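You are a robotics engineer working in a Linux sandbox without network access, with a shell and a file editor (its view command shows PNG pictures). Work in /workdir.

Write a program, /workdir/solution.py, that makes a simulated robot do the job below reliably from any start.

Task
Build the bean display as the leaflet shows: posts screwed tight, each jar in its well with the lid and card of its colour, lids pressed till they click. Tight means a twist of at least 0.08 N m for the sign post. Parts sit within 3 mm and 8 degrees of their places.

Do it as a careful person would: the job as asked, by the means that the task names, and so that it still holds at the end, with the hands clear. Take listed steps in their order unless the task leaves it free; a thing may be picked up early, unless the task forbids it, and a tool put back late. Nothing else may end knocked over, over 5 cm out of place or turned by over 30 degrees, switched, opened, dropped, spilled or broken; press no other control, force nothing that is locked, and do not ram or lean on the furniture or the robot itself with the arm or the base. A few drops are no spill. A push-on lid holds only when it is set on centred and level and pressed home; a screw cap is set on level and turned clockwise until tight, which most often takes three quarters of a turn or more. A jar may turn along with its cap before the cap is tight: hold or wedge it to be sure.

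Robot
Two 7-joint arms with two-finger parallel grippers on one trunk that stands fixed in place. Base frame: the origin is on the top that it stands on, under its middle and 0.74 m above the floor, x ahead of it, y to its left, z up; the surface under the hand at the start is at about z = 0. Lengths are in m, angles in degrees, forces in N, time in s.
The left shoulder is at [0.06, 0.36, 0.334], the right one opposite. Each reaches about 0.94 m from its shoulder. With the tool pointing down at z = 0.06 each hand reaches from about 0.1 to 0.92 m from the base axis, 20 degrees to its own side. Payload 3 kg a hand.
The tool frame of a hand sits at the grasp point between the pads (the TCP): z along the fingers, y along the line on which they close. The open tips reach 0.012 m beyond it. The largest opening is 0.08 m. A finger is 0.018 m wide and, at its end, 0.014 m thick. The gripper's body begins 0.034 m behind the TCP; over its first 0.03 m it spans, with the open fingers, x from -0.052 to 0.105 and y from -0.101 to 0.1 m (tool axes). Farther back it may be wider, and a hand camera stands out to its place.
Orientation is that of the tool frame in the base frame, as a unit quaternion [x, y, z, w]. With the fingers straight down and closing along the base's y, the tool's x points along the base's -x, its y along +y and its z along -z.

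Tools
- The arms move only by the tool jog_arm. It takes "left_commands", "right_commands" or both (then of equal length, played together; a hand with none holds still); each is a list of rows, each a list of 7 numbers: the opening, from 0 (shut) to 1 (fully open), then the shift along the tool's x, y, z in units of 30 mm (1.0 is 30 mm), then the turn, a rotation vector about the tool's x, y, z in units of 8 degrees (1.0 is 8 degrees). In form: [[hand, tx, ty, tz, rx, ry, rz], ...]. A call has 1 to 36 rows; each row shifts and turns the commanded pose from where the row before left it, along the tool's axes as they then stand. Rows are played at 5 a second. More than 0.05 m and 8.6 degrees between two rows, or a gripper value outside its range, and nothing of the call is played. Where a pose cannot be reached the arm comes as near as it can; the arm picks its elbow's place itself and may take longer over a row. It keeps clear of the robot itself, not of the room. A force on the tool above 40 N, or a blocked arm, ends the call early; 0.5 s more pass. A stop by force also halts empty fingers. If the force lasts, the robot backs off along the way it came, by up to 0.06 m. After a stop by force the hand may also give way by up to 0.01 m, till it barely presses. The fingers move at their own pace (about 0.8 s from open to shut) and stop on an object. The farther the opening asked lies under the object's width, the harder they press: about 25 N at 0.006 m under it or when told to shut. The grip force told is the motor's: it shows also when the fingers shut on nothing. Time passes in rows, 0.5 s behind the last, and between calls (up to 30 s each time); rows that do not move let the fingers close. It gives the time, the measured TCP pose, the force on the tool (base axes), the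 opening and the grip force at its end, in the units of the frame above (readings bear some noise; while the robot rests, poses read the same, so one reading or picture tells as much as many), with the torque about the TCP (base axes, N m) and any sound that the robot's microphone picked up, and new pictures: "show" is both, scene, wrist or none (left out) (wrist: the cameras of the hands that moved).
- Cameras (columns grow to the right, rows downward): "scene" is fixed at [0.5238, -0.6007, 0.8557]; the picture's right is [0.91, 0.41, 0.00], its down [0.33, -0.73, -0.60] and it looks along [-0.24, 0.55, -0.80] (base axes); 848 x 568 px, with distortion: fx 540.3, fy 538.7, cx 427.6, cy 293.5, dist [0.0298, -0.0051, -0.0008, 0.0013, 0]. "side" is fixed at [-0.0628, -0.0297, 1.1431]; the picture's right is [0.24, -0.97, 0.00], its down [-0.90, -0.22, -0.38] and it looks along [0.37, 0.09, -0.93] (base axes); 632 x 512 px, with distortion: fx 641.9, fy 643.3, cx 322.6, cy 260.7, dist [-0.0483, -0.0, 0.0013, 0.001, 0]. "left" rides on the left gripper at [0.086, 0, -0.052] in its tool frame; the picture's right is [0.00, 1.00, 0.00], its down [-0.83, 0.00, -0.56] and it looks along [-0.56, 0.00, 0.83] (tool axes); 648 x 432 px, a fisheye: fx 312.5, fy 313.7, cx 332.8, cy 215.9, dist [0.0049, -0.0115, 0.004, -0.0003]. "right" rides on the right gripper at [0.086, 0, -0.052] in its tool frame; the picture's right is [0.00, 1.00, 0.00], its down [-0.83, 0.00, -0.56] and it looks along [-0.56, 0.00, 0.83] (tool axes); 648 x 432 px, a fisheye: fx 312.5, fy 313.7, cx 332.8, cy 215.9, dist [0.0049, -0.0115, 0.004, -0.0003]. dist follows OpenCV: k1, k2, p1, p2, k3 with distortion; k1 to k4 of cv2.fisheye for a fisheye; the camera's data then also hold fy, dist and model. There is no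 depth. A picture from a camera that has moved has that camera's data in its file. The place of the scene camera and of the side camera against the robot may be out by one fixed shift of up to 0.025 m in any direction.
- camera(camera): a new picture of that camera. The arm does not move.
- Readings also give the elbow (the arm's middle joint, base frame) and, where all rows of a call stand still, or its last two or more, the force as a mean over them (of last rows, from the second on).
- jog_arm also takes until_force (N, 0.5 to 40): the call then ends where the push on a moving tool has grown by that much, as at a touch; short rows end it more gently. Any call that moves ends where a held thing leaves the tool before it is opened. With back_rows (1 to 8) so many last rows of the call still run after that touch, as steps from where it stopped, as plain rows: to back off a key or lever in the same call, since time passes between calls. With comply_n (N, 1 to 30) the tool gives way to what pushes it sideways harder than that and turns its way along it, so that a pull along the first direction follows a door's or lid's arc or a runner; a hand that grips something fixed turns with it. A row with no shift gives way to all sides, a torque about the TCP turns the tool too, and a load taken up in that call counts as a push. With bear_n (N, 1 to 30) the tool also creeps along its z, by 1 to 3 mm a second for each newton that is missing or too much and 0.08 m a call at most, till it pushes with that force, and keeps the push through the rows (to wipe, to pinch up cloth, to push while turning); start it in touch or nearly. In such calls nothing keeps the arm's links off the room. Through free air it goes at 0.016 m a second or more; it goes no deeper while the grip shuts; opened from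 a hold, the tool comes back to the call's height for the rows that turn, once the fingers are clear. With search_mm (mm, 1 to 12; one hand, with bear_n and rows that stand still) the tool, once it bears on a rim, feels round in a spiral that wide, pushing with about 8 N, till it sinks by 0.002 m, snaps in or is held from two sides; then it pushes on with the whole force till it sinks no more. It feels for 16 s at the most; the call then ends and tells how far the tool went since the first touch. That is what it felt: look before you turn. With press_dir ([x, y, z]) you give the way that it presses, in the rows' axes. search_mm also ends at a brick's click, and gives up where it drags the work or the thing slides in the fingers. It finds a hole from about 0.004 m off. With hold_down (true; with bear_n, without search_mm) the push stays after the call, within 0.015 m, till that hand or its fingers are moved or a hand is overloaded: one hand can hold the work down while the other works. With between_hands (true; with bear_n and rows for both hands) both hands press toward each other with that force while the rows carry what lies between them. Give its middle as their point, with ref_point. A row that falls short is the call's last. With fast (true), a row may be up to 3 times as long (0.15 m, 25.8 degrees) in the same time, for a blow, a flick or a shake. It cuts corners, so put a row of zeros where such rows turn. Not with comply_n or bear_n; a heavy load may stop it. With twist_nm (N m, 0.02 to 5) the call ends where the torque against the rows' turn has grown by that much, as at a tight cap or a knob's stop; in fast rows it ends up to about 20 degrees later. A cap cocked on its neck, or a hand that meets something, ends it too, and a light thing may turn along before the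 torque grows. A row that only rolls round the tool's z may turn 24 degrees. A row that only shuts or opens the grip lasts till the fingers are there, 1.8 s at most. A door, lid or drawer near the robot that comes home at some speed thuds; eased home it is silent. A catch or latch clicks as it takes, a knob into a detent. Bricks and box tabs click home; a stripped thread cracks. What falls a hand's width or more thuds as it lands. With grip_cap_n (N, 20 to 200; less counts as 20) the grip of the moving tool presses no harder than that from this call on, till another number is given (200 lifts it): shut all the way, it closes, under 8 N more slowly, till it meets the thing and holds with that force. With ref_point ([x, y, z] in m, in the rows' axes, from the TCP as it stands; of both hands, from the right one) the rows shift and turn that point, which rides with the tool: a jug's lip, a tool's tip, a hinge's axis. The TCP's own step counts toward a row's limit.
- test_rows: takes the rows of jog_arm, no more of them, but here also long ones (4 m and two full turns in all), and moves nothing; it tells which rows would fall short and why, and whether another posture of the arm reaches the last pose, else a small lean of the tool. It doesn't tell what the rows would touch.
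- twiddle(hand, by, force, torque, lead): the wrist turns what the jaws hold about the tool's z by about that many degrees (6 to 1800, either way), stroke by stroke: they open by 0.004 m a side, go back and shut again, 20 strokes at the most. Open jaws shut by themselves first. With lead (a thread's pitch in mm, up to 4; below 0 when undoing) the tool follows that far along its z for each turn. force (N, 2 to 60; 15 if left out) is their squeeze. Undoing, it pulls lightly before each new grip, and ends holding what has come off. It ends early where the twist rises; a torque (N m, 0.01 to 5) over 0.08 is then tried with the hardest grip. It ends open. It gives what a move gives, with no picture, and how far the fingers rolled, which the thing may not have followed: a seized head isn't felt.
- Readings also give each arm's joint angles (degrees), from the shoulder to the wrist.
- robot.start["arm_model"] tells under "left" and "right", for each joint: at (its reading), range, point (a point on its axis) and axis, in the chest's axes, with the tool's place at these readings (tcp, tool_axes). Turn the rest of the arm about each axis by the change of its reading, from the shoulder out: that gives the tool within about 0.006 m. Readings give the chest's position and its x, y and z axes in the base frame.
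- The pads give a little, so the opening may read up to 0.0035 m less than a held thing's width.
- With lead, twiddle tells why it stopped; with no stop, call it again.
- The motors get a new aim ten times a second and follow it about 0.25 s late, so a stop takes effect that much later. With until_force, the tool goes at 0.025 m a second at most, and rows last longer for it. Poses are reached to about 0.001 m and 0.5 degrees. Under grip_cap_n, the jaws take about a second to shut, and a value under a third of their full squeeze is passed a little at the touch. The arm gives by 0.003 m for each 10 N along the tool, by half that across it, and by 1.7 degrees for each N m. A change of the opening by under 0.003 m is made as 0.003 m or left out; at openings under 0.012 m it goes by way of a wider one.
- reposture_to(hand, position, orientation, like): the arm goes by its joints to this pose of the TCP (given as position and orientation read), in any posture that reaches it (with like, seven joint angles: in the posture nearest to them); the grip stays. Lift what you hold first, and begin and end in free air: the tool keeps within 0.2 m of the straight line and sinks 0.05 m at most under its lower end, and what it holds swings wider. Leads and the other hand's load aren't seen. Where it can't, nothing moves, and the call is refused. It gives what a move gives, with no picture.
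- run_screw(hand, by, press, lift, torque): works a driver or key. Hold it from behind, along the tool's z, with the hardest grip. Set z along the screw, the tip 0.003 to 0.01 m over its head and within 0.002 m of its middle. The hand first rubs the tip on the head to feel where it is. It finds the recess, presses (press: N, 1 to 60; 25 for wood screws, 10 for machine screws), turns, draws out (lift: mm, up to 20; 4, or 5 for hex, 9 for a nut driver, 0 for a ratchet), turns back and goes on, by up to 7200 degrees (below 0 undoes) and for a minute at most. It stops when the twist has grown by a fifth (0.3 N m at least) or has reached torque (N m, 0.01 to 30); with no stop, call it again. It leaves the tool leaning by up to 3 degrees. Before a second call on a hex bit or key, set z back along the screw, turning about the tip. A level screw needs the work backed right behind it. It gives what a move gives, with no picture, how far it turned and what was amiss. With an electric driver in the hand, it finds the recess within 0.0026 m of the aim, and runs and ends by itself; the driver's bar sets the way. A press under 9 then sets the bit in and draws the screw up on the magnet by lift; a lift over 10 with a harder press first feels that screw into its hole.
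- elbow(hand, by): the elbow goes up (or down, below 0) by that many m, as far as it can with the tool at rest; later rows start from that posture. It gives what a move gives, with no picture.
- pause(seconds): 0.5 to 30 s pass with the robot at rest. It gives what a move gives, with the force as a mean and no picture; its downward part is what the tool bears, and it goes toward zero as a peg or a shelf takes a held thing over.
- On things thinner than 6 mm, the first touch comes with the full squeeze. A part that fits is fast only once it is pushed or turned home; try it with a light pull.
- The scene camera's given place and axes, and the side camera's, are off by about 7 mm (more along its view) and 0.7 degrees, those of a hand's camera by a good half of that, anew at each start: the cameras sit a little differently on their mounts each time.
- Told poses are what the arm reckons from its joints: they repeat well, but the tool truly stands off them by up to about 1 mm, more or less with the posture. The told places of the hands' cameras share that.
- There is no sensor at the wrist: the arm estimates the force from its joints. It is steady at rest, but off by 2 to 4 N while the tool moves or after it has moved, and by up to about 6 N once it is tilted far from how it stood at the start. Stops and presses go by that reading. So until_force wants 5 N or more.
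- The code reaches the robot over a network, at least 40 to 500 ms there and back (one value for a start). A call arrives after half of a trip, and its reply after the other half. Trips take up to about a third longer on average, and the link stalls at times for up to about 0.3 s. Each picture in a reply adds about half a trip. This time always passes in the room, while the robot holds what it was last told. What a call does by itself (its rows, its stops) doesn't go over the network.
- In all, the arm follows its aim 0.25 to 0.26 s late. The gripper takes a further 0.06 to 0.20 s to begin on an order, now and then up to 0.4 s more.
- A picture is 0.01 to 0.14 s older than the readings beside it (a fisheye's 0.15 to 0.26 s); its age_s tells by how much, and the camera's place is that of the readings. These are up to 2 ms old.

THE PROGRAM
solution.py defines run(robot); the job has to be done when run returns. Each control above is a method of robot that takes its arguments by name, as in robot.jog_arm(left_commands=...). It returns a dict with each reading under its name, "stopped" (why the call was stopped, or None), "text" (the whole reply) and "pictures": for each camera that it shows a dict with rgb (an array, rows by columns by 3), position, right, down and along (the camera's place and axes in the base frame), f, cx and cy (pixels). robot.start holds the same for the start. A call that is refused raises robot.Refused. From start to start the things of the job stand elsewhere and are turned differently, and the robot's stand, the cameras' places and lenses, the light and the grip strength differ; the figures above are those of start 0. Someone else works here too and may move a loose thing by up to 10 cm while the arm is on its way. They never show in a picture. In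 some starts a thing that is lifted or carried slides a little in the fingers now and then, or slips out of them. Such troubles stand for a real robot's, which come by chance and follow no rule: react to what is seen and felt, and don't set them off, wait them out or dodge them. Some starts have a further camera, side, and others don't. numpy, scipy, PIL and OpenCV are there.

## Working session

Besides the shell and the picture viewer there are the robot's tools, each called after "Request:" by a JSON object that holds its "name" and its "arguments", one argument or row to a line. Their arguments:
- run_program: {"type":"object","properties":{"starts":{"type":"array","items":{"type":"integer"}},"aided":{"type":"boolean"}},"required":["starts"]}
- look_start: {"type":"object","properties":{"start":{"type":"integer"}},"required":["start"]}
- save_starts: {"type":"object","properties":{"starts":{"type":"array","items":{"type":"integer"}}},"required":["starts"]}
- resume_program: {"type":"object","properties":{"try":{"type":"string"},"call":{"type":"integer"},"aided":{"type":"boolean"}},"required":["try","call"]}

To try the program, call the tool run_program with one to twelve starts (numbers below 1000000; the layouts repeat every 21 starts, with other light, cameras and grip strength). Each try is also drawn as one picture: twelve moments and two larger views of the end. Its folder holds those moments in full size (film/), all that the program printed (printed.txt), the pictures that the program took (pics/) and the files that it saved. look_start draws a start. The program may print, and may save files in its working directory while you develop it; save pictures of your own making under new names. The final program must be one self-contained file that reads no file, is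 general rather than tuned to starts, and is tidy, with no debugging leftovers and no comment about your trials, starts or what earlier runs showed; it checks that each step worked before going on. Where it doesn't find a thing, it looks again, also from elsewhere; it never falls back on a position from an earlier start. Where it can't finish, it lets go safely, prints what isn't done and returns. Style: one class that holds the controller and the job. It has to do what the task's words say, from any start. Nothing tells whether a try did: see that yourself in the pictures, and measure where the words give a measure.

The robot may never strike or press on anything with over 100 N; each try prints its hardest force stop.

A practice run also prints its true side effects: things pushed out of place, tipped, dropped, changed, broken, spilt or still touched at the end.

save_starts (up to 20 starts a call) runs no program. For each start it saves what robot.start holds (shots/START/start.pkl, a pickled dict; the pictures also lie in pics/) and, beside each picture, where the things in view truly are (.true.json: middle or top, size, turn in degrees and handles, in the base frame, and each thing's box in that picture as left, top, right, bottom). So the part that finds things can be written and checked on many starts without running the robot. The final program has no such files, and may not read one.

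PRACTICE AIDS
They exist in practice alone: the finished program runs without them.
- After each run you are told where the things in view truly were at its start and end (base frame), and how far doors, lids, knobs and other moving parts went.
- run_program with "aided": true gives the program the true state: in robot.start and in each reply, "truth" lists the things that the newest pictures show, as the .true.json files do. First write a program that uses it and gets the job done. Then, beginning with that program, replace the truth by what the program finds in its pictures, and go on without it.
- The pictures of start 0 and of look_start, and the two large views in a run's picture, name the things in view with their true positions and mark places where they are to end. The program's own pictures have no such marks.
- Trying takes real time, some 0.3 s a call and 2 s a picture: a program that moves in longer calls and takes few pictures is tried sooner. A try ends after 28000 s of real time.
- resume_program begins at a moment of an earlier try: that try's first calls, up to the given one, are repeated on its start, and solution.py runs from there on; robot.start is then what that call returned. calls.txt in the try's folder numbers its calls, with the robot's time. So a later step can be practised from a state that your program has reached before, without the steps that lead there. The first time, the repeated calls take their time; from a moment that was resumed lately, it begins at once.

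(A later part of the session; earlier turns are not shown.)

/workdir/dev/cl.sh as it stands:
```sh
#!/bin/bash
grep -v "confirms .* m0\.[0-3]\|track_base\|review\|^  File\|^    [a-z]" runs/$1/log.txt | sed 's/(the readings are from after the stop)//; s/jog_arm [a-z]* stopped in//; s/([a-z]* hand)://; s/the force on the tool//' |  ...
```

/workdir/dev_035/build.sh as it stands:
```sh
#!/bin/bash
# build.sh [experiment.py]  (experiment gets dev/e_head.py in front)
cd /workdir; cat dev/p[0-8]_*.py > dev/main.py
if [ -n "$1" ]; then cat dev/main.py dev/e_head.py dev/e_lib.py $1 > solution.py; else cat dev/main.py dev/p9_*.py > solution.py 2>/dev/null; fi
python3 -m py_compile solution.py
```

```bash
cd /workdir; dev/cl.sh 059_start72 | tail -70; cat runs/059_start72/printed.txt | tail
```

```text
-- ckpt 489 == red lid [440.5  39.8  15. ] -> [ 480.  -392.3   15. ] right pitch 0 grip [ 0.  0. -2.] cost 8.9 t=1143 cpu=8
   RELOCATE red lid
   FOUND [ -55.3 -181.8    0. ] lean 180.0 0.02
   CARRY_OUT FAILED
-- ckpt 506 == red lid [ 385.3 -142.    15. ] -> [ 480.  -392.3   15. ] right pitch 0 grip [ 0.  0. -2.] cost 6.7 t=1179 cpu=20
      #4 confirms red lid m0.89 c0.80 d[0.8 0.7 0. ] r[0. 0. 0.]
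   [511]  row 7  FORCE [ 386.4 -141.1   27.6] [ 1.1  1.3 -0.6]
   RELOCATE red lid
      #6 confirms red lid m0.78 c2.00 d[-0.5 -1.1  0. ] r[0. 0. 0.]
   FOUND [-0.5 -1.1  0. ] lean 180.0 0.78
   CARRY_OUT FAILED
-- ckpt 516 == red lid [ 385.6 -142.4   15. ] -> [ 480.  -392.3   15. ] right pitch 0 grip [ 0.  0. -2.] cost 7.1 t=1207 cpu=30
      #7 confirms red lid m0.72 c1.00 d[-1.   0.8  0. ] r[0. 0. 0.]
   [521]  row 8  FORCE [ 384.9 -141.4   25.3] [-0.4  0.3 -0.1]
   RELOCATE red lid
      #9 confirms red lid m0.68 c2.00 d[ 0.6 -1.1  0. ] r[0. 0. 0.]
   FOUND [ 0.6 -1.1  0. ] lean 180.0 0.68
   CARRY_OUT FAILED
-- ckpt 526 == red lid [ 385.2 -142.7   15. ] -> [ 480.  -392.3   15. ] right pitch 0 grip [ 0.  0. -2.] cost 10.3 t=1233 cpu=39
      #10 confirms red lid m0.87 c1.00 d[-0.5  1.1  0. ] r[0. 0. 0.]
   [531]  row 7  FORCE [ 384.4 -141.2   27.7] [1.5 1.  0.6]
   RELOCATE red lid
      #12 confirms red lid m0.78 c2.00 d[-0.4 -0.6  0. ] r[0. 0. 0.]
   FOUND [-0.4 -0.6  0. ] lean 180.0 0.78
   CARRY_OUT FAILED
-- ckpt 536 == red lid [ 384.3 -142.2   15. ] -> [ 480.  -392.3   15. ] right pitch 0 grip [ 0.  0. -2.] cost 11.0 t=1260 cpu=48
      #13 confirms red lid m0.89 c0.84 d[1.2 1.2 0. ] r[0. 0. 0.]
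   [541]  row 7  FORCE [ 386.1 -140.9   27.5] [0.4 0.8 0.2]
   RELOCATE red lid
      #15 confirms red lid m0.77 c2.00 d[-0.1 -0.7  0. ] r[0. 0. 0.]
   FOUND [-0.1 -0.7  0. ] lean 180.0 0.77
   CARRY_OUT FAILED
-- ckpt 546 == red lid [ 385.4 -141.7   15. ] -> [ 480.  -392.3   15. ] right pitch 0 grip [ 0.  0. -2.] cost 12.7 t=1289 cpu=57
      #16 confirms red lid m0.89 c1.00 d[0.4 0.2 0. ] r[0. 0. 0.]
      #18 take_aim v2 m0.96 c1.27 d[ 0.2 -0.4  0.5] r1.1 lean178.9
   [564]  row 11  FORCE [ 480.5 -391.8   16.9] [0.7 1.4 0.4]
   [564] lower True off [0.7 0.  0.8] F [0.7 1.4 0.4] w 0.0508
      #20 seen_in v2 m0.95 c1.25 d[-0.1 -0.2  0.2] r0.4 lean179.5
-- ckpt 568 == red lid [ 480.  -392.3   15. ] -> [ 467.5 -392.3   26. ] right pitch -52 grip [-0. -8. -2.] cost 7.6 t=1337 cpu=64
      #21 confirms red lid m0.98 c1.00 d[1.1 0.5 0. ] r[0. 0. 0.]
      #23 take_aim v2 m0.85 c1.64 d[ 0.8 -0.2  0. ] r0.2 lean89.9
   [587]  row 11  FORCE [ 468.6 -394.6   34.8] [ 2.5  1.3 -0.6]
   [587] lower True off [ 0.3 -0.3  0.7] F [ 2.5  1.3 -0.6] w 0.0512
      #25 seen_in v2 m0.80 c1.64 d[ 0.  -0.2 -0.2] r0.1 lean89.9
-- ckpt 591 == red lid [ 467.5 -392.3   26. ] -> [237.2  52.9  66. ] right pitch 78 grip [-0.   7.  14.5] cost 8.8 t=1387 cpu=68
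      #26 confirms red lid m1.00 c1.00 d[1.3 2.8 0. ] r[ 0.    0.   -0.76]
      #28 take_aim v2 m0.84 c1.54 d[-1.   0.2  0.5] r0.5 lean0.5
   [614] lower True off [0.4 0.2 0.2] F [-1.4  1.5  5.2] w 0.051
      #30 seen_in v2 m0.70 c1.59 d[ 0.4 -0.2  0. ] r0.4 lean0.5
   [619] bear 16 {} sank -0.3 went [ 0.1 -0.4  0.1] F [0.6 0.6 2.5]
   [620] heard snap
   [622] bear 23 {} sank -1.3 went [ 0.2  0.7 -1.1] F [-0.8  1.4  3.2]
      #32 finish v2 m0.74 c1.55 d[-0.   0.9 -1.3] r0.4 lean0.4
DONE
33 pics; 631 calls; cpu 81 clock 1469.8 MB 167
```

```bash
cd /workdir; cat dev/e_mix.py; grep -n "== " runs/056_start72/log.txt | cut -c1-150 | grep lid; tail -5 runs/059_start72/log.txt; cat dev/e_head.py | head -120
```

```text
def run(robot):
    rng=np.random.default_rng(int(robot.start['pictures']['scene']['f']*10) if 'pictures' in robot.start and 'scene' in robot.start['pictures'] else 0)
    def f(b):
        try:
            if not b.surveyed:
                b.drops={k:[str(rng.choice(['rise','hop']))] for k in('post','jar','lid','finial')};print(b.drops)
                b.survey();ckpt(b,'survey');print(b.order,[(mm(m[:3]),m[3:]) for m in b.mount.values()])
                for t in b.things: print(nm(t),mm(t.p),round(heading(t.R),1),round(t.match,2),round(t.cover,1))
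            if not b.sites: b.lay_out()
            if b.open_sites('post'): b.make_room()
            for k in('post','jar','lid','sign','finial'):
                if k in('sign','finial') and b.open_sites('post') or k=='finial' and b.open_sites('sign'): continue
                if k=='lid': b.sites=[s for s in b.sites if s.kind!='lid' or s.host.thing]
                try: b.do_step(k)
                except RuntimeError as e: print('STEP FAILED',k,e);b.withdraw()
            ckpt(b,'end');print('DONE')
        finally:
            b.withdraw()
    guarded(robot,f)
195:-- ckpt 353 == red lid [ 195.1 -501.9    0. ] -> [237.1  53.   66. ] right pitch 42 grip [ 0.   0.  17.4] cost 4.8 t=879 cpu=131
213:-- ckpt 372 == yellow lid [ 502.4 -333.4    0. ] -> [ 215.2 -198.1   66. ] right pitch 30 grip [ 0.   0.  17.4] cost 5.2 t=920 cpu=139
224:-- ckpt 401 == red lid [ 194.4 -500.8    0. ] -> [237.2  53.1  66. ] right pitch 42 grip [ 0.   0.  17.4] cost 4.8 t=980 cpu=148
250:-- ckpt 423 == blue lid [ 297. -514.    0.] -> [ 222.5 -114.2   66. ] right pitch 15 grip [-0.  -0.  16.4] cost 3.3 t=1026 cpu=157
260:-- ckpt 461 == green lid [ 411.2 -187.1    0. ] -> [230.  -30.9  66. ] right pitch 0 grip [ 0.   0.  14.5] cost 2.0 t=1100 cpu=165
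   [619] bear 16 {} sank -0.3 went [ 0.1 -0.4  0.1] F [0.6 0.6 2.5]
   [620] heard snap
   [622] bear 23 {} sank -1.3 went [ 0.2  0.7 -1.1] F [-0.8  1.4  3.2]
      #32 finish v2 m0.74 c1.55 d[-0.   0.9 -1.3] r0.4 lean0.4
DONE


import pickle, sys, traceback, time, base64, zlib
np.set_printoptions(precision=2,suppress=True,linewidth=200)
def mm(v): return (np.array(v)*1000).round(1)
def nm(t): return f"{t.colour or ''} {t.kind}".strip()
def rd(b,h,tag=''): print(f'  [{b.n}]',tag,'tcp',mm(b.pose(h)[0]),'F',b.push(h),'w',b.width(h),'grip',b.readings[h+'_grasp_force'])
class Logged(BeanDisplay):
    def __init__(s,robot):
        super().__init__(robot);s.shots=[];s.n=0;s.cks=0
    def call(s,control,**a):
        try: r=super().call(control,**a)
        except s.robot.Refused as e:
            print(f'   [{s.n}] REFUSED {control}',a.get('hand'),np.array(a.get('like',[])).round(),np.array(a.get('position',[])));raise
        s.n+=1
        if r.get('stopped'):
            h=a.get('hand') or ('left' if 'left_commands' in a else 'right')
            print(f'   [{s.n}] {control}',h,r['stopped'].split(';')[0].replace('the force on the tool changed by as much as was asked','FORCE'),mm(s.pose(h)[0]),s.push(h))
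        if r.get('heard'): print(f'   [{s.n}] heard',r['heard'])
        if 'search_mm' in a or control=='twiddle': print('      ',{k:v for k,v in r.items() if not k.startswith(('left','right','chest','pictures','text','arm_model','truth','stopped'))})
        return r
    def jog(s,hand,rows,**o):
        p,R=s.aim[hand]
        for shift,turn in rows: p,R=p+R@shift,R@turn_matrix(turn)
        r=super().jog(hand,rows,**o);q,S=s.pose(hand)
        if not r['stopped'] and 'bear_n' not in o and sys._getframe(1).f_code.co_name!='set_push' and (np.linalg.norm(q-p)>.003 or np.linalg.norm(turn_vector(S@R.T))>1.5):
            print(f'   [{s.n}] SHORT',hand,'by',mm(q-p),turn_vector(S@R.T),'at',mm(q),'q',s.joints(hand),'|',[l for l in r['text'].split('\n') if not l.startswith(('left_','right_','chest','clock')) and 'joints allow' not in l])
        return r
    def look(s,hand):
        v=super().look(hand);r=s.readings
        pic={**r['pictures'][hand],'rgb':None}
        s.in_hands()
        s.shots.append(dict(tag=str(s.n),cam=hand,pic=pic,read={k:x for k,x in r.items() if k not in('pictures','truth','arm_model')},truth=r.get('truth'),things=pickle.dumps(s.things),held={h:(None if t is None else [i for i,u in enumerate(s.things) if u is t][0]) for h,t in s.held.items()}))
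        return v
    def sight(s,views,thing,*a):
        t=super().sight(views,thing,*a);who=sys._getframe(1).f_code.co_name
        if who!='note_shove' and (who!='track_base' or t.match<.7 or np.linalg.norm(t.p-thing.p)>.001): print(f'      #{len(s.shots)-1} {who} {nm(thing)} m{t.match:.2f} c{t.cover:.2f} d{mm(t.p-thing.p)} r{turn_vector(t.R@thing.R.T)}')
        return t
    def sight_askew(s,views,thing,*a):
        t=super().sight_askew(views,thing,*a);f=sys._getframe(1);who=f.f_code.co_name
        if who=='sight_load': who=f.f_back.f_code.co_name
        c=t.p+t.R[:,2]*{'post':.072,'jar':.031,'lid':.0075,'card':.023,'sign':.0225,'finial':.013}[t.kind];e=''
        T=[u for sh in s.shots[-len(views):] for u in sh['truth'] or [] if u['name'].split()[-1]==t.kind and np.linalg.norm(u['centre']-c)<.04]
        if T: u=min(T,key=lambda u:np.linalg.norm(u['centre']-c));e=f' TRUE{mm(u["centre"]-c)} t{u["tilt"]}'
        print(f'      #{len(s.shots)-1} {who} v{len(views)} m{t.match:.2f} c{t.cover:.2f} d{mm(middle_of(t)-middle_of(thing))} r{np.linalg.norm(turn_vector(t.R@thing.R.T)):.1f} lean{lean(t.R):.1f}{e}')
        return t
    def seen_in(s,hand,site):
        r=super().seen_in(hand,site)
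        if not r: print('   NOT SEEN IN',mm(middle_of(s.held[hand])-middle_of(site)))
        return r
    def finish(s,*a):
        r=super().finish(*a)
        if not r: print('   FINISH FALSE')
        return r
    def stow(s,*a):
        print('   STOW');return super().stow(*a)
    def carry_out(s,thing,plan,*a):
        ckpt(s)
        print(f'== {nm(thing)} {mm(thing.p)} -> {mm(plan.site.p)} {plan.hand} pitch {-np.degrees(np.arcsin(-plan.grip.R[0,2])):.0f} grip {mm(-plan.grip.R.T@plan.grip.p)} cost {plan.cost:.1f} t={s.readings["clock"]:.0f} cpu={time.process_time():.0f}')
        r=super().carry_out(thing,plan,*a)
        if not r: print('   CARRY_OUT FAILED')
        return r
    drops={}
    def fumble(s,hand,when):
        t=s.held[hand]
        if t is not None and s.drops.get(t.kind,[None])[:1]==[when]:
            s.drops[t.kind].pop(0);print('   TEST DROP',nm(t),when,mm(s.pose(hand)[0]))
            s.set_opening(hand,HANDLING[t.kind].width+.008,rows=2);s.set_opening(hand,0,rows=2);return True
    def take(s,thing,stance):
        r=super().take(thing,stance)
        if not r: print('   NOT CAUGHT')
        if r: s.fumble(stance.hand,'rise')
        return r
    def hop(s,hand,*a):
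        r=super().hop(hand,*a)
        return r and not s.fumble(hand,'hop')
    def lower(s,hand,site,p,R):
        r=super().lower(hand,site,p,R);print(f'   [{s.n}] lower',r,'off',mm(s.pose(hand)[0]-p),'F',s.push(hand),'w',s.width(hand));return r
    def bear(s,hand,force,**o):
        p=s.pose(hand)[0];r=super().bear(hand,force,**o);print(f'   [{s.n}] bear',force,o,'sank',mm(r-p[2]),'went',mm(s.pose(hand)[0]-p),'F',s.push(hand));return r
    def press_home(s,hand,card):
        r=super().press_home(hand,card);print('   press_home',r,'top',mm(card.p[2]+.046));return r
    def relocate(s,thing):
        p=thing.p;print('   RELOCATE',nm(thing));super().relocate(thing);print('   FOUND',mm(thing.p-p),'lean',lean(thing.R).round(),round(thing.match,2))
    def drag(s,hand,host,point):
        p=host.p;super().drag(hand,host,point);print(f'   [{s.n}] DRAG',host.kind,mm(host.p-p),s.push(hand))
    def refind_base(s):
        p,h=s.base.p,heading(s.base.R);super().refind_base();print('   REFIND BASE',mm(s.base.p-p),heading(s.base.R)-h)
    def travel(s,hand,goal,*a):
        r=super().travel(hand,goal,*a)
        if not r: print('   TRAVEL FAILED',hand,a,goal.round(),'from',s.joints(hand).round(),'mate',s.joints(s.mate(hand)).round())
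        return r
    def tr(b,card):
        c=middle_of(card);T=[u for u in b.readings.get('truth') or [] if u['name'].endswith('card')]
        if T: u=min(T,key=lambda u:np.linalg.norm(u['centre']-c));return f'TRUE{mm(u["centre"]-c)}'
    def shove(s,card):
        ckpt(s);print('SHOVE from',mm(middle_of(card)),bearing(card.R).round(),'tilt',np.degrees(np.arccos(min(1,abs(card.R[2,0])))).round(),s.tr(card));super().shove(card)
    def nudge(s,t):
        ckpt(s);print('NUDGE',nm(t),mm(middle_of(t)),t.R[:,2]);r=super().nudge(t);print('   NUDGED',r,mm(middle_of(t)));return r
    def note_shove(s,views):
        p=s.base.p;super().note_shove(views)
        if s.base.p is not p: print('   BASE SHOVED',mm(s.base.p-p))
    def scoop(s,card,st):
        print('SCOOP from',mm(middle_of(card)),bearing(card.R).round(),s.tr(card));return super().scoop(card,st)
    def stroke(s,face,shifts,*a):
        st=super().stroke(face,shifts,*a);p,R=st.p[-1],st.R[-1];p0,R0=tool_at(face,st.grip,st.turn)
        print('  stroke',st.hand,'pitch',round(180-lean(R)),len(st.p),'of',len(shifts)-1,'by',mm(p-p0),'turn',heading(R@R0.T).round(),'cost',round(st.cost,1),st.above.round());return st
    def set_push(s,hand,force):
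        if sys._getframe(1).f_code.co_name=='shove': rd(s,hand,'rubbed')
        super().set_push(hand,force)
    def state(s): return dict(things=s.things,mount=s.mount,grey=s.grey,order=s.order)
    def dump(s):
        pickle.dump(dict(shots=s.shots[:60],**s.state()),open('data.pkl','wb'))
        for i in range(60,len(s.shots),60): pickle.dump(s.shots[i:i+60],open(f'more_{i:04d}.pkl','wb'))
def ckpt(b,name=None):
    d={k:v for k,v in b.__dict__.items() if k not in('robot','shots','readings')}
    d['readings']={k:v for k,v in b.readings.items() if k not in('pictures','truth','arm_model')}
    pickle.dump((b.n,d),open(f'ck_{name or b.n}.pkl','wb'));print('-- ckpt',name or b.n,end=' ')
def restore(robot,blob):
    n,d=pickle.loads(zlib.decompress(base64.b64decode(blob)))
```

```bash
cd /workdir; dev/cl.sh 056_start72 | sed -n '/ckpt 401/,/ckpt 520/p' | head -70; cat runs/059_start72/calls.txt | sed -n '455,492p' | cut -c1-140
```

```text
-- ckpt 401 == red lid [ 194.4 -500.8    0. ] -> [237.2  53.1  66. ] right pitch 42 grip [ 0.   0.  17.4] cost 4.8 t=980 cpu=148
      #92 confirms red lid m0.99 c1.00 d[ 0.4 -0.1  0. ] r[0. 0. 0.]
   [416] reposture_to right stopped  the held thing left the tool [ 380.5 -146.7  180.4] [-0.8  0.4 -0.8]
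   [416] heard thud
   TRAVEL FAILED right () [ 64.   6.  13. 145. -68.  47. -42.] from [ 30.  -3.  18. 149. -44.  59. -37.] mate [ 40. -20.   0.  70.  -0.  85.   0.]
   STOW
   RELOCATE red lid
   FOUND [ 60. 186.  15.] lean 180.0 0.06
   CARRY_OUT FAILED
-- ckpt 423 == blue lid [ 297. -514.    0.] -> [ 222.5 -114.2   66. ] right pitch 15 grip [-0.  -0.  16.4] cost 3.3 t=1026 cpu=157
      #96 confirms blue lid m0.95 c1.00 d[ 0.5 -0.1  0. ] r[0. 0. 0.]
      #98 take_aim v2 m0.95 c1.54 d[ 0.   0.3 -7.1] r1.5 lean1.4
      #100 take_aim v2 m0.93 c1.54 d[ 0.1  0.  -0. ] r0.1 lean0.3
   [452]  row 11  FORCE [ 222.3 -113.9   91.2] [ 1.5 -0.2  0.1]
   [452] lower True off [0.  0.3 1.6] F [ 1.5 -0.2  0.1] w 0.0505
      #102 seen_in v2 m0.94 c1.45 d[-0.1  0.   0.1] r0.4 lean0.4
   [455] heard snap
   [457] bear 16 {} sank -1.4 went [ 0.  -0.3 -1.2] F [2.4 1.  0.9]
      #104 finish v2 m0.90 c1.96 d[-0.6  0.4  0.1] r0.5 lean0.5
-- ckpt 461 == green lid [ 411.2 -187.1    0. ] -> [230.  -30.9  66. ] right pitch 0 grip [ 0.   0.  14.5] cost 2.0 t=1100 cpu=165
      #105 confirms green lid m0.88 c1.00 d[-0.3  0.5  0. ] r[0. 0. 0.]
      #107 take_aim v2 m0.83 c1.34 d[-0.3  0.2  0.6] r0.9 lean0.8
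   [480]  row 11  FORCE [229.7 -30.   81.4] [ 1.1  0.3 -0.4]
   [480] lower True off [-0.1  0.4  1.9] F [ 1.1  0.3 -0.4] w 0.0508
      #109 seen_in v2 m0.85 c1.21 d[0.2 0.3 0.1] r0.3 lean0.5
   [483] heard snap
   [485] bear 16 {} sank -1.1 went [ 0.1 -0.5 -1.2] F [0.1 1.3 0.5]
      #111 finish v2 m0.69 c2.00 d[-0.2  0.5  0.2] r1.0 lean1.0
-- ckpt 489 NUDGE red lid [440.5  39.8   7.5] [ 0.  0. -1.]
   NUDGED False [440.5  39.8   7.5]
STEP FAILED lid no way was found to seat each lid
-- ckpt 493 == sign [317.9  -1.7   0. ] -> [266.  -76.1 123. ] right pitch 0 grip [ 0.   0.  49.5] cost 5.2 t=1168 cpu=173
      #113 confirms sign m0.54 c1.39 d[4.9 0.8 0. ] r[ 0.    0.   -1.98]
      #115 take_aim v2 m0.77 c1.23 d[-0.3 -0.5  0.4] r0.3 lean0.1
   [517]  row 34  FORCE [267.  -75.4 171.7] [1.4 0.9 1.9]
   [517] lower True off [0.6 0.4 0.4] F [1.4 0.9 1.9] w 0.0175
      #117 seen_in v2 m0.81 c1.06 d[-0.3 -0.7  0.2] r0.1 lean0.3
      #119 finish v2 m0.71 c1.54 d[ 0.2 -0.3  0.5] r0.8 lean0.8
-- ckpt 523 == finial [ 88.3 194.9   0. ] -> [280.8  87.6 168. ] right pitch 0 grip [ 0.   0.  15.5] cost 3.0 t=1230 cpu=196
      #120 confirms finial m0.95 c1.00 d[-0.1  0.6  0. ] r[0. 0. 0.]
   TEST DROP finial hop [210.1 146.8 212.9]
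   [535] heard thud
   TRAVEL FAILED right () [ 64.  -2.  -0. 134.  -0.  48. -21.] from [ 52.   7.  22. 130.  -4.  44.  -4.] mate [ 59. -20.   1.  70.   0.  85.  -0.]
   STOW
   RELOCATE finial
      #122 confirms finial m0.98 c2.00 d[ 3.1 -6.2  0. ] r[0. 0. 0.]
   FOUND [ 3.1 -6.2  0. ] lean 0.0 0.98
   CARRY_OUT FAILED
-- ckpt 542 == finial [213.3 140.4   0. ] -> [280.8  87.6 168. ] right pitch 0 grip [ 0.   0.  15.5] cost 4.5 t=1283 cpu=203
      #123 confirms finial m0.90 c1.00 d[ 0.6 -1.   0. ] r[0. 0. 0.]
      #125 take_aim v2 m0.94 c1.17 d[ 0.4  0.1 -0.2] r0.1 lean0.3
   [562]  row 5  FORCE [280.7  88.4 195.2] [1.  0.1 0.4]
   [563]  row 12  it sank and bears again, or is held from two sides [280.1  87.7 184.7] [0.8 0.5 1.3]
       {'clock': 1325.7, 'the right tool went since the first touch': [-0.0007, -0.0009, -0.0104]}
   [565] bear 8 {'search_mm': 3} sank -10.5 went [-0.5 -0.6 -9.6] F [ 0.7  0.1 -1. ]
   [565] lower True off [-1.  -0.8  1.7] F [ 0.7  0.1 -1. ] w 0.0191
      #127 seen_in v2 m0.93 c0.97 d[ 0.1 -0.3  0.3] r0.1 lean0.2
      #129 finish v2 m0.97 c2.00 d[-0.  -0.8 -0.4] r0.7 lean0.7
-- ckpt 571 == finial [425.1   1.6   0. ] -> [ 251.3 -240.6  168. ] left pitch 0 grip [ 0.  -7.5 22. ] cost 7.8 t=1336 cpu=209
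      #130 confirms finial m0.96 c1.00 d[0.5 0.8 0. ] r[0. 0. 0.]
      #132 take_aim v2 m0.93 c1.43 d[ 0.5 -0.2  0.4] r0.3 lean0.4
   [591] lower True off [ 0.4 -0.2  0.4] F [-0.1  0.   4.8] w 0.0191
      #134 seen_in v2 m0.93 c1.40 d[0.2 0.1 0.3] r0.1 lean0.1
      #136 finish v2 m0.97 c2.00 d[ 1.1  0.5 -0. ] r0.7 lean0.7
-- ckpt end DONE
455 1092.4 s jog_arm
456 1093.2 s jog_arm
457 1093.9 s jog_arm
458 1095.1 s jog_arm
459 1097.9 s jog_arm
460 1098.9 s jog_arm
461 1100.0 s jog_arm
462 1105.3 s jog_arm
463 1107.9 s reposture_to
464 1109.7 s reposture_to
465 1111.2 s reposture_to
466 1112.2 s jog_arm
467 1114.3 s jog_arm
468 1116.5 s jog_arm
469 1118.4 s jog_arm
470 1121.2 s jog_arm
471 1122.7 s reposture_to
472 1124.5 s reposture_to
473 1126.2 s jog_arm
474 1129.6 s reposture_to
475 1131.5 s reposture_to
476 1133.6 s reposture_to
477 1135.4 s jog_arm
478 1136.5 s jog_arm
479 1139.5 s jog_arm
480 1142.3 s jog_arm
481 1143.2 s jog_arm
482 1144.3 s jog_arm
483 1148.0 s jog_arm
484 1148.8 s jog_arm
485 1149.6 s jog_arm
486 1150.8 s jog_arm
487 1153.6 s jog_arm
488 1154.6 s jog_arm
489 1143.0 s jog_arm
490 1151.9 s jog_arm
491 1154.5 s reposture_to
492 1157.0 s reposture_to
```

```bash
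cd /workdir; dev/build.sh; awk 'length>120{print FILENAME":"FNR": "length}' solution.py; wc solution.py; grep -n "^class \|^def run\|print(" solution.py; python3 -m pyflakes solution.py 2>&1 | head; cat dev/p1_geom.py
```

```text
  2289  15427 125173 solution.py
970:class BeanDisplay:
2281:            print("The display is built.")
2284:            print(f"Stopped, as {trouble}. Not built in: {', '.join(undone) or 'all parts'}.")
2288:def run(robot):
python3.13: No module named pyflakes
"""Builds the bean display: posts, jars, lids, cards, header sign and finials, in the leaflet's order.

Things are found with the hand cameras, which are calibrated on the display's base. Every grasp and
every way is planned against a model of the arms and of all that stands on the table. Lengths are in
metres and angles in degrees. A thing's frame has its origin in the middle of its underside, z up.
"""
import functools
import heapq
import itertools
from types import SimpleNamespace as Record

import cv2
import numpy as np
from scipy.ndimage import gaussian_filter1d, minimum_filter
from scipy.optimize import least_squares
from scipy.spatial.transform import Rotation

HANDS = ("left", "right")
SIDE = {"left": 1, "right": -1}
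COLOURS = ("red", "green", "blue", "yellow")
STEPS = ("post", "jar", "lid", "card", "sign", "finial")
EX, EY, UP = np.eye(3)
FULL_OPENING = 0.08
CAMERA_AT = np.array([0.086, 0.0, -0.052])
CAMERA_ALONG = np.array([-0.562, 0.0, 0.827])
FOLDED = np.array([0.0, -25, 0, 130, 0, 75, 0])
# Drawn up like this, an arm swings past the mast.
TUCKED = np.array([[turn, -50, 0, 110, 0, 100, -45] for turn in (0, 130)])
# From a wrist that is rolled farther over than this, a load cannot be brought away upright.
WRIST_ROLL = 120
MOST_STRAIN = 3.0
# A way is checked each time that the hand, out to its radius, has moved by this step.
HAND_RADIUS, CHECK_STEP = 0.12, 0.012

# The base, in its own frame: x toward its back, y to the left.
BASE_TOP = 0.028
BASE_HALF = (0.064, 0.185)
HOLE_X, HOLE_Y, HOLE_RADIUS = 0.044, 0.165, 0.0033
WELL_X, WELL_RADIUS, WELL_DEPTH = 0.004, 0.0265, 0.014
SLOT_X, SLOT_HALF, SLOT_DEPTH = -0.047, (0.0025, 0.029), 0.014
STATIONS = (0.126, 0.042, -0.042, -0.126)

# The loose parts.
STUD, WOOD, PIN = 0.010, 0.095, 0.058
WOOD_RADIUS, PIN_RADIUS, CHAMFER = 0.009, 0.004, 0.0018
JAR_RADIUS, JAR_HEIGHT, LABEL = 0.0254, 0.062, (0.014, 0.047)
LID_RADIUS, LID_HEIGHT, LID_DEPTH = 0.026, 0.015, 0.010
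FINIAL_RADIUS, FINIAL_HEIGHT, FINIAL_DEPTH = 0.010, 0.026, 0.013
CARD_HALF, SIGN_HALF = (0.002, 0.028, 0.023), (0.009, 0.18, 0.0225)
SIGN_HOLE_RADIUS = 0.005
HOLDER_TOP, RACK_FLOOR = 0.018, 0.005

# The coloured discs of the leaflet's view from above.
DISC_RADIUS, DISC_HEIGHT, DISC_PITCH, LEAFLET_LEAN = 0.0118, 0.0467, 0.0417, 33
DISCS_AT = np.array([0.026, -0.102, 0.0])

# How each kind is handled: its width between the pads; how deep it goes into its seat, and how far short
# of that it may stop; the turns that leave it the same; the heights and shifts at which it may be gripped.
ROUND, FLAT = np.arange(0, 360, 15), np.array([0, 180])
HANDLING = {kind: Record(**dict(zip(("width", "depth", "short", "turns", "heights", "shifts"), row)))
            for kind, row in {
    "post": (2 * PIN_RADIUS, STUD, 0.005, ROUND, (0.136,), (0, 0.008, -0.008)),
    "jar": (2 * JAR_RADIUS, WELL_DEPTH, 0.003, ROUND, (0.043, 0.049), (0,)),
    "lid": (2 * LID_RADIUS, LID_DEPTH, 0.005, ROUND, (0.0145,), (0, 0.007, -0.007)),
    "card": (2 * CARD_HALF[0], SLOT_DEPTH, 0.002, FLAT, (0.044, 0.049), (0, 0.012, -0.012, 0.022, -0.022)),
    "sign": (2 * SIGN_HALF[0], PIN, 0.003, FLAT, (0.038, 0.044, 0.0495), (0, 0.01, -0.01, 0.02, -0.02)),
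    "finial": (2 * FINIAL_RADIUS, FINIAL_DEPTH, 0.004, ROUND, (0.0155, 0.022), (0, 0.004, -0.004, 0.0075, -0.0075)),
    "well": (0.016, WELL_DEPTH, 0.002, ROUND, (0.018,), (0,)),
    "face": (0.016, 0.0, 0.0, ROUND, (0.0,), (0,)),
}.items()}
PITCHES = (0, 15, -15, 30, -30, 42, -42, 52)
# What has fallen over may be gripped at further pitches, at these heights and widths, or from end to
# end: by its length, with the tool so far off its axis.
SIDEWAYS = (66, 78, 90, -58, -74, 147, -128, 180)
ACROSS = {"post": ((0.115, 2 * PIN_RADIUS), *((height, 2 * WOOD_RADIUS) for height in (0.075, 0.045, 0.02))),
          "jar": ((0.028, 2 * JAR_RADIUS),), "lid": ((-0.002, 2 * LID_RADIUS),)}
ENDWISE = {"jar": (JAR_HEIGHT, (0, 0.014)), "finial": (FINIAL_HEIGHT, (0.006,))}
# How much more an odd grip costs for these kinds; the costs from which a slot, or a plan, is worth avoiding.
FUSSY = {"post": 4, "finial": 3}
AWKWARD_SLOT, AWKWARD_PLAN = 7, 12
# The lids leave the fingers no room to open lower down, so a card slides the last of its way by itself.
CARD_SLIDE = 0.007
# A card that lies flat is pressed so far from its bottom and dragged until so much of it juts out over the
# table's edge. The fingers go down so far beyond it, so wide open, and tip it up by this angle as they shut.
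FACE, DRAG_FORCE, JUT, BEYOND, SCOOP_PLAY, SCOOP = 0.02, 10, 0.017, 0.014, 0.066, 30
# The pitches at which the fingertips have a purchase on it; an arm that is folded farther does not press evenly.
DRAG_PITCHES, DRAG_ELBOW = (0, 15, -15, 28, -28), 163
# Room that the fingers leave, and how high over a seat's mouth the hand travels and takes its aim.
APPROACH_PLAY, RELEASE_PLAY, NARROWEST, RISE, HOVER = 0.016, 0.006, 0.012, 0.055, 0.028
# A load that has moved farther than this in the fingers has slid; it is looked for at these depths.
SLID, SLIDES = 0.005, (-0.01, 0, 0.011, 0.022)
TIGHT, THREAD_PITCH, THREAD_TURN, CLICK_FORCES = 0.08, 1.0, 1000, (16, 23, 30)
# Where a post's stud feels for its hole, along and across the pads.
PECKS = [0.0006 * np.sqrt(k) * np.array([1.4 * np.cos(2.4 * k), 0.7 * np.sin(2.4 * k), 0]) for k in range(18)]
# How far the arm gives for each newton, and how far the rack or the base may be slid out of the robot's way.
GIVE, SHIFT, MOST_SHIFT = 0.0003, 0.032, 0.042
# How far a part that is hemmed in is pushed at a time.
NUDGE = 0.055
PEDESTALS = np.array([[0.06, 0.36, 0], [0.06, -0.36, 0]])

WANTED = [("post", None, 2), ("finial", None, 2), ("sign", None, 1),
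          *((kind, colour, 1) for kind in ("jar", "lid", "card", "disc") for colour in COLOURS)]


# ---------------------------------------------------------------------------------------- geometry

def unit(v):
    return v / (np.linalg.norm(v, axis=-1, keepdims=True) + 1e-12)


def spin(axis, degrees):
    """The rotation matrices about an axis by one or many angles."""
    angles = np.radians(np.asarray(degrees, float))[..., None, None]
    x, y, z = axis
    cross = np.array([[0, -z, y], [z, 0, -x], [-y, x, 0]])
    return np.eye(3) + np.sin(angles) * cross + (1 - np.cos(angles)) * (cross @ cross)


def turn_vector(matrices):
    return Rotation.from_matrix(matrices).as_rotvec(degrees=True)


def turn_matrix(vectors):
    return Rotation.from_rotvec(vectors, degrees=True).as_matrix()


def levelled(R, axis=UP):
    """R after the least turn that brings its given axis upright."""
    now = R @ axis
    cross = np.cross(now, UP)
    angle = np.degrees(np.arctan2(np.linalg.norm(cross, axis=-1), now[..., 2]))
    return turn_matrix(unit(cross) * angle[..., None]) @ R


def lean(R):
    return np.degrees(np.arccos(np.clip(R[..., 2, 2], -1, 1)))


def heading(R):
    return np.degrees(np.arctan2(R[..., 1, 0], R[..., 0, 0]))


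def bearing(R):
    """The level direction in which a thing's top points."""
    return heading(R[:, ::-1])


def pointing_down(yaw=0.0, pitch=0.0):
    """The tool's axes; a positive pitch lifts the hand camera's side."""
    return spin(UP, yaw) @ np.diag([-1.0, 1.0, -1.0]) @ spin(EY, pitch)


def solid(centre, half, rounding=0.0, R=np.eye(3)):
    """A box whose upright edges are rounded; with full rounding, a cylinder."""
    return Record(centre=np.array(centre, float), half=np.array(half, float), rounding=rounding, R=R)


def cylinder(radius, low, high, x=0.0, y=0.0):
    return solid([x, y, (low + high) / 2], [radius, radius, (high - low) / 2], radius)


def table_from(edge):
    return altered(solid([edge + 1, 0, -0.5], [1, 1.5, 0.5]), edge=edge)


def placed(solids, p, R):
    return [solid(p + R @ s.centre, s.half, s.rounding, R @ s.R) for s in solids]


def stacked(solids):
    """Many solids as one, with an axis for them in front."""
    return Record(centre=np.array([[s.centre] for s in solids]), half=np.array([[s.half] for s in solids]),
                  rounding=np.array([[s.rounding] for s in solids]), R=np.array([s.R for s in solids]))


def part(kind, p, R=np.eye(3), colour=None):
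    """A thing, or a site for one; so much of it is sunk out of sight, and its host is what it sits on."""
    return Record(kind=kind, colour=colour, p=np.array(p, float), R=R, sunk=SLOT_DEPTH * (kind == "card"),
                  match=0.0, cover=0.0, host=None, parked=False)


def distance_to(body, points):
    """The signed distance of points from a solid."""
    q = np.abs((points - body.centre) @ body.R) - body.half
    x, y, z = q[..., 0] + body.rounding, q[..., 1] + body.rounding, q[..., 2]
    flat = np.hypot(np.maximum(x, 0), np.maximum(y, 0)) + np.minimum(np.maximum(x, y), 0) - body.rounding
    return np.hypot(np.maximum(flat, 0), np.maximum(z, 0)) + np.minimum(np.maximum(flat, z), 0)


def gap_to(solids, centres, radii, enough=0.06):
    """For each of many sets of balls, its least distance from the solids, up to what is enough."""
    middle = centres.mean(1)
    extent = (np.linalg.norm(centres - middle[:, None], axis=-1) + radii).max(1)
    least = np.full(len(centres), enough)
    for body, bound in zip(solids, solids and distance_to(stacked(solids), middle) - extent):
        near = bound < least
        if near.any():
            least[near] = np.minimum(least[near], (distance_to(body, centres[near]) - radii).min(1))
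    return least


def gap_between(centres, radii, others, other_radii):
    """For each of many sets of balls, its least distance from other balls."""
    square = ((centres ** 2).sum(-1)[..., None] + (others ** 2).sum(-1)[..., None, :]
              - 2 * centres @ np.swapaxes(others, -1, -2))
    return (np.sqrt(np.maximum(square, 0)) - radii[:, None] - other_radii).min((1, 2))


def balls_in(low, high, radius):
    """Balls (x, y, z, radius) that fill a box."""
    spans = [np.linspace(a + radius, b - radius, int(np.ceil((b - a) / radius / 2 - 0.1)))
             if b - a > 2.2 * radius else [(a + b) / 2] for a, b in zip(low, high)]
    return np.array(np.meshgrid(*spans, [radius])).reshape(4, -1).T


def balls_along(start, end, radius, count):
    return np.c_[np.linspace(start, end, count), np.full(count, radius)]


@functools.lru_cache(64)
def hand_balls(hand, opening):
    """The gripper, its camera and the last link, in the tool frame."""
    pad = opening / 2
    finger = np.vstack([balls_in([-0.009, pad, -0.006], [0.009, pad + 0.0145, 0.012], 0.0025),
                        balls_in([-0.010, pad + 0.004, -0.015], [0.010, pad + 0.020, -0.007], 0.004),
                        balls_in([-0.010, pad + 0.002, -0.034], [0.010, pad + 0.026, -0.017], 0.004)])
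    ring = spin(UP, np.arange(0, 360, 30)) @ [0.036, 0.0, -0.114]
    camera = np.array(list(itertools.product((-0.0085, 0.0085), repeat=3))) @ spin(EY, 34) + [0.093, 0, -0.062]
    return np.vstack([finger, finger * [1, -1, 1, 1], np.c_[ring, np.full(len(ring), 0.009)],
                      np.c_[camera, np.full(len(camera), 0.0065)],
                      balls_in([-0.021, -0.103, -0.046], [0.021, 0.103, -0.034], 0.006),
                      balls_along([0, -0.082, -0.058], [0, 0.082, -0.058], 0.023, 9),
                      balls_along([0, -0.078, -0.094], [0, 0.078, -0.094], 0.026, 8),
                      balls_in([-0.055, -0.018, -0.080], [-0.031, 0.018, -0.042], 0.006),
                      balls_along([0.035, 0, -0.090], [0.07, 0, -0.073], 0.009, 3),
                      [[0.093, 0, -0.062, 0.015], [0, 0, -0.088, 0.034], [0, 0, -0.150, 0.045],
                       [0, SIDE[hand] * 0.062, -0.130, 0.032]]])


# What each kind of thing takes up, in its own frame.
BULK = {
    "base": [solid([0, 0, BASE_TOP / 2], [*BASE_HALF, BASE_TOP / 2], 0.004)],
    "post": [cylinder(WOOD_RADIUS, -STUD, WOOD), cylinder(PIN_RADIUS, WOOD, WOOD + PIN)],
    "jar": [cylinder(JAR_RADIUS, 0, JAR_HEIGHT)],
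    "lid": [cylinder(LID_RADIUS, 0, LID_HEIGHT)],
    "card": [solid([0, 0, CARD_HALF[2]], CARD_HALF)],
    "sign": [solid([0, 0, SIGN_HALF[2]], SIGN_HALF)],
    "finial": [cylinder(FINIAL_RADIUS, 0, FINIAL_HEIGHT)],
    "well": [cylinder(WELL_RADIUS, 0, WELL_DEPTH)],
    "face": [cylinder(CARD_HALF[2], 0, 0)],
    "holder": [solid([0, 0, HOLDER_TOP / 2], [0.023, 0.052, HOLDER_TOP / 2])],
    "rack": [solid([0, 0, 0.008], [0.045, 0.082, 0.008])],
    "leaflet": [solid([0.086, 0, 0.127], [0.005, 0.215, 0.156], R=spin(EY, 33)),
                solid([0.13, 0, 0.03], [0.07, 0.215, 0.03])],
}
# The walls ahead and behind; the robot's mast, and the berth that it gives its arms' feet.
WALLS = [solid([1.215, 0, 0.5], [0.5, 1.5, 1]), solid([-0.95, 0, 0.5], [0.5, 1.5, 1])]
MAST = [cylinder(0.052, 0, 0.07), cylinder(0.04, 0, 0.09), solid([-0.02, 0, 0.096], [0.094, 0.028, 0.013], 0.005),
        solid([-0.09, 0, 0.55], [0.021, 0.021, 0.47], 0.021, spin(EY, -11.3))]
FEET = [piece for x, y, _ in PEDESTALS for piece in (
    cylinder(0.101, 0, 0.158, x, y), cylinder(0.076, 0, 0.3, x, y), cylinder(0.092, 0.2, 0.42, x, y),
    solid([x - 0.078, y, 0.02], [0.085, 0.102, 0.02], 0.01))]
# Round the outer side of its foot an arm is too cramped to work, and the other does not reach.
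NOOKS = [cylinder(0.15, 0, 0.158, x, y + 0.05 * np.sign(y)) for x, y, _ in PEDESTALS]
# Until the table has been surveyed, anything may stand here.
UNSEEN = [solid([0.35, 0, 0.09], [0.4, 0.9, 0.09]), solid([0.67, 0, 0.135], [0.1, 0.9, 0.135])]


def bulk_of(thing, margin=0.0):
    return [solid(s.centre, s.half + margin, s.rounding + margin, s.R)
            for s in placed(BULK[thing.kind], thing.p, thing.R)]


def balls_of(kind):
    """Balls that stand for a thing, in its own frame."""
    return np.vstack([balls_in(s.centre - s.half, s.centre + s.half, max(s.half.min(), 0.005)) for s in BULK[kind]])


def middle_of(thing):
    return thing.p + thing.R @ BULK[thing.kind][-1].centre


def centred_at(thing, middle, R):
    """A copy of a thing, loose, with its middle at a point."""
    return altered(thing, p=middle - R @ BULK[thing.kind][-1].centre, R=R, sunk=0.0, host=None)


def laid(thing, middle, R):
    """A copy of a thing that rests on the table on one of its sides, with its middle over a point."""
    thing = centred_at(thing, middle, R)
    return altered(thing, p=thing.p - UP * min(s.centre[2] - np.abs(R[2]) @ s.half for s in bulk_of(thing)))


def is_fallen(thing):
    return lean(thing.R) > 25


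def is_overturned(thing):
    return lean(thing.R) > 155


def is_propped(thing):
    """Whether a thing is on none of its sides, and so must lean on another."""
    return np.abs(thing.R[2]).max() < np.cos(np.radians(8))


def tipped_up(card):
    """A card that juts out over the table's edge, as the fingers will hold it, but drawn farther out."""
    return altered(card, p=card.p + BEYOND * card.R[:, 2], R=spin(UP, bearing(card.R)) @ spin(EY, 90 - SCOOP))


def is_shallow(thing, grip):
    """Whether a grip has a card by no more than its rim."""
    return thing.kind == "card" and -grip.p @ grip.R[:, 2] > 2 * CARD_HALF[2]


def apart(a, b):
    """How far two poses are apart, with a turn counted at a lever of 5 cm."""
    return np.linalg.norm(a.p - b.p) + 0.05 * np.radians(np.linalg.norm(turn_vector(a.R @ b.R.T)))


def settle(thing, site):
    thing.p, thing.R, thing.sunk, thing.host = site.p, site.R, site.sunk, site.host


def is_in(thing, site):
    """Whether a thing is straight in a site's seat, if not yet quite home."""
    off = middle_of(thing) - middle_of(site)
    high = HANDLING[site.kind].short + 0.002 + CARD_SLIDE * (site.kind == "card")
    return np.linalg.norm(off[:2]) < 0.004 and off[2] < high and lean(site.R.T @ thing.R) < 6


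def altered(original, **changes):
    return Record(**{**vars(original), **changes})


def root(thing):
    """What a thing sits on in the end, short of the table."""
    return thing if thing.host is None else root(thing.host)


def off_robot(point):
    """The level direction away from the nearest of the robot's mast and pedestals."""
    return unit(min([point * [1, 1, 0], *((point - PEDESTALS) * [1, 1, 0])], key=np.linalg.norm))


def midway(things, lengthwise):
    """The pose on the table amid some things, with its y along the given direction."""
    return (np.mean([thing.p for thing in things], 0) * [1, 1, 0],
            spin(UP, np.degrees(np.arctan2(-lengthwise[0], lengthwise[1]))))


def grip_at(place, R, width, cost):
    """A grip, as the thing's pose in the tool frame, from the tool's pose in the thing's."""
    return Record(p=-R.T @ place, R=R.T, width=width, cost=cost)


def grips_for(kind, pitches=PITCHES):
    """The grips on a thing that stands, the plainest first."""
    how, grips = HANDLING[kind], []
    for height, shift, pitch in itertools.product(how.heights, how.shifts, pitches):
        R = pointing_down(90, pitch)
        lowest = 0.0025 + 0.012 * abs(R[2, 2]) + 0.009 * abs(R[2, 0])
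        cost = abs(pitch) / 20 + abs(shift) / (max(how.shifts) or 1) * 0.8 + abs(height - how.heights[0]) / 0.007
        grips.append(grip_at([0, shift, max(height, lowest)], R, how.width, cost * FUSSY.get(kind, 1)))
    return sorted(grips, key=lambda grip: grip.cost)


def rescue_grips(kind):
    """The further grips on a thing that has fallen over."""
    length, offsets = ENDWISE.get(kind, (0, ()))
    grips = [altered(grip, cost=3 + grip.cost / 8) for grip in grips_for(kind, SIDEWAYS)]
    for (height, width), pitch in itertools.product(ACROSS.get(kind, ()), (-42, *SIDEWAYS)):
        grips += [grip_at([0, shift, height], pointing_down(90, pitch), width, 6)
                  for shift in ((0.008, -0.008) if pitch < 180 else (0,))]
    for offset, pitch in itertools.product(offsets, PITCHES):
        grips.append(grip_at([offset, 0, length / 2], spin(EY, 90) @ pointing_down(90, pitch), length, 7))
    return grips


def batches(grips):
    """The grips in batches of like cost and width, the plainest first."""
    def likeness(grip):
        return grip.cost >= 1, grip.cost >= 2.5, grip.width

    return [list(batch) for _, batch in itertools.groupby(sorted(grips, key=likeness), likeness)]


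def tool_at(thing, grip, turns):
    """The tool's poses for a grip on a thing, turned about the thing's axis."""
    R = thing.R @ spin(UP, turns) @ grip.R.T
    return thing.p - R @ grip.p, R


# -------------------------------------------------------------------------------------- kinematics

def arm_from(start, hand):
    """An arm's joints and the balls that stand for its links, in the base frame."""
    model = start["arm_model"][hand]
    chest, origin = np.array(start["chest axes"]).T, np.array(start["chest position"])
    point, axis = np.array(model["point"]) @ chest.T + origin, unit(np.array(model["axis"]) @ chest.T)
    R = Rotation.from_matrix(chest @ np.array(model["tool_axes"]).T).as_matrix()
    tcp = chest @ model["tcp"] + origin
    shoulder, upper, elbow, wrist = point[1], point[2], point[3], point[5]
    forearm = axis[4] * np.sign(axis[4] @ (elbow - wrist))
    inner = -SIDE[hand] * axis[5]
    links = [(1, balls_along(shoulder - 0.07 * axis[1], shoulder + 0.07 * axis[1], 0.064, 3)),
             (1, balls_along(0.7 * shoulder + 0.3 * upper, 0.1 * shoulder + 0.9 * upper, 0.064, 4)),
             (3, balls_along(elbow - 0.055 * axis[3], elbow + 0.055 * axis[3], 0.060, 3)),
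             (4, balls_along(wrist + 0.31 * forearm, wrist + 0.21 * forearm, 0.062, 3)),
             (4, balls_along(wrist + 0.16 * forearm + 0.06 * inner,
                             wrist + 0.06 * forearm + 0.08 * inner, 0.044, 3)),
             (4, balls_along(wrist + 0.075 * inner, wrist, 0.056, 3)),
             (5, balls_along(tcp - 0.19 * R[:, 2], tcp - 0.25 * R[:, 2], 0.048, 2))]
    return Record(at=np.array(model["at"]), limits=np.array(model["range"]).T, point=point, axis=axis,
                  tcp=tcp, R=R, balls=np.vstack([balls for _, balls in links]),
                  link=np.concatenate([[link] * len(balls) for link, balls in links]))


def link_motions(arm, q):
    """How each link is turned and shifted in the postures q, from where the model has it."""
    R, t = np.tile(np.eye(3), (len(q), 1, 1)), np.zeros((len(q), 3))
    turns, shifts = [], []
    for j in range(7):
        pivot = R @ arm.point[j] + t
        R = R @ spin(arm.axis[j], q[:, j] - arm.at[j])
        t = pivot - R @ arm.point[j]
        turns.append(R)
        shifts.append(t)
    return np.stack(turns, 1), np.stack(shifts, 1)


def tool_pose(arm, q):
    turns, shifts = link_motions(arm, q)
    return turns[:, 6] @ arm.tcp + shifts[:, 6], turns[:, 6] @ arm.R


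def link_balls(arm, q):
    turns, shifts = link_motions(arm, q)
    return np.einsum("nmij,mj->nmi", turns[:, arm.link], arm.balls[:, :3]) + shifts[:, arm.link]


def solve_arm(arm, q, p, R, rounds=30, ease=True):
    """Postures near q that bring the tool to the poses, and which of them truly do."""
    q = np.array(q, float)
    low, high = arm.limits[0] + 3, arm.limits[1] - 3
    for count in range(rounds + 1):
        turns, shifts = link_motions(arm, q)
        tip = turns[:, 6] @ arm.tcp + shifts[:, 6]
        twist = np.radians(turn_vector(R @ np.swapaxes(turns[:, 6] @ arm.R, 1, 2)))
        error = np.c_[p - tip, 0.3 * twist]
        if count == rounds:
            return q, np.linalg.norm(error, axis=1) < 0.001
        axes = np.einsum("njab,jb->nja", turns, arm.axis)
        pivots = np.einsum("njab,jb->nja", turns, arm.point) + shifts
        jacobian = np.concatenate([np.cross(axes, tip[:, None] - pivots), 0.3 * axes], 2)
        room = np.minimum(q - low, high - q)
        willing = np.clip(room / 8, 0.03, 1)[..., None]
        drift = np.zeros_like(q)
        if ease and count < rounds - 4:
            drift = np.radians(np.clip(12 - room, 0, 12) * np.sign(low + high - 2 * q)) / 3
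        normal = np.swapaxes(jacobian, 1, 2) @ (jacobian * willing) + 1e-4 * np.eye(6)
        rest = error - np.einsum("nj,njk->nk", drift, jacobian)
        step = np.degrees(drift + ((jacobian * willing) @ np.linalg.solve(normal, rest[..., None]))[..., 0])
        q = np.clip(q + step / np.maximum(1, np.abs(step).max(1, keepdims=True) / 20), low, high)


def seed_postures(arm, hand, p, R):
    """For each pose, first guesses with the elbow upright and swung to either side."""
    offset = p - 0.2 * R[:, :, 2] - arm.point[0]
    outward = -SIDE[hand] * np.degrees(np.arctan2(offset[:, 1], offset[:, 0]))
    roll = outward + SIDE[hand] * heading(R @ np.diag([-1.0, 1.0, -1.0]))
    seeds = []
    for swing, wrist in ((0, 0), (45, 50), (-45, -50), (20, 110), (-20, -110)):
        q = np.tile([swing, 15, -swing, 140, wrist, 25 if abs(wrist) < 90 else 0, -wrist], (len(p), 1)) * 1.0
        q[:, 0] += outward
        q[:, 6] = (q[:, 6] + roll + 225) % 360 - 225
        seeds.append(np.clip(q, arm.limits[0] + 10, arm.limits[1] - 10))
    return np.stack(seeds, 1)


def strain(arm, q):
    """How awkward postures are: near a joint's end, or with the elbow or the wrist swung out."""
    room = np.minimum(q - arm.limits[0], arm.limits[1] - q)
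    room[..., 3] = np.minimum(room[..., 3] * 2, q[..., 3] - 30)
    return ((np.clip(1 - room / 22, 0, None) ** 2).sum(-1) * 3
            + (q[..., 0] / 110) ** 4 + (q[..., 2] / 110) ** 2 + (q[..., 4] / 110) ** 2)
```

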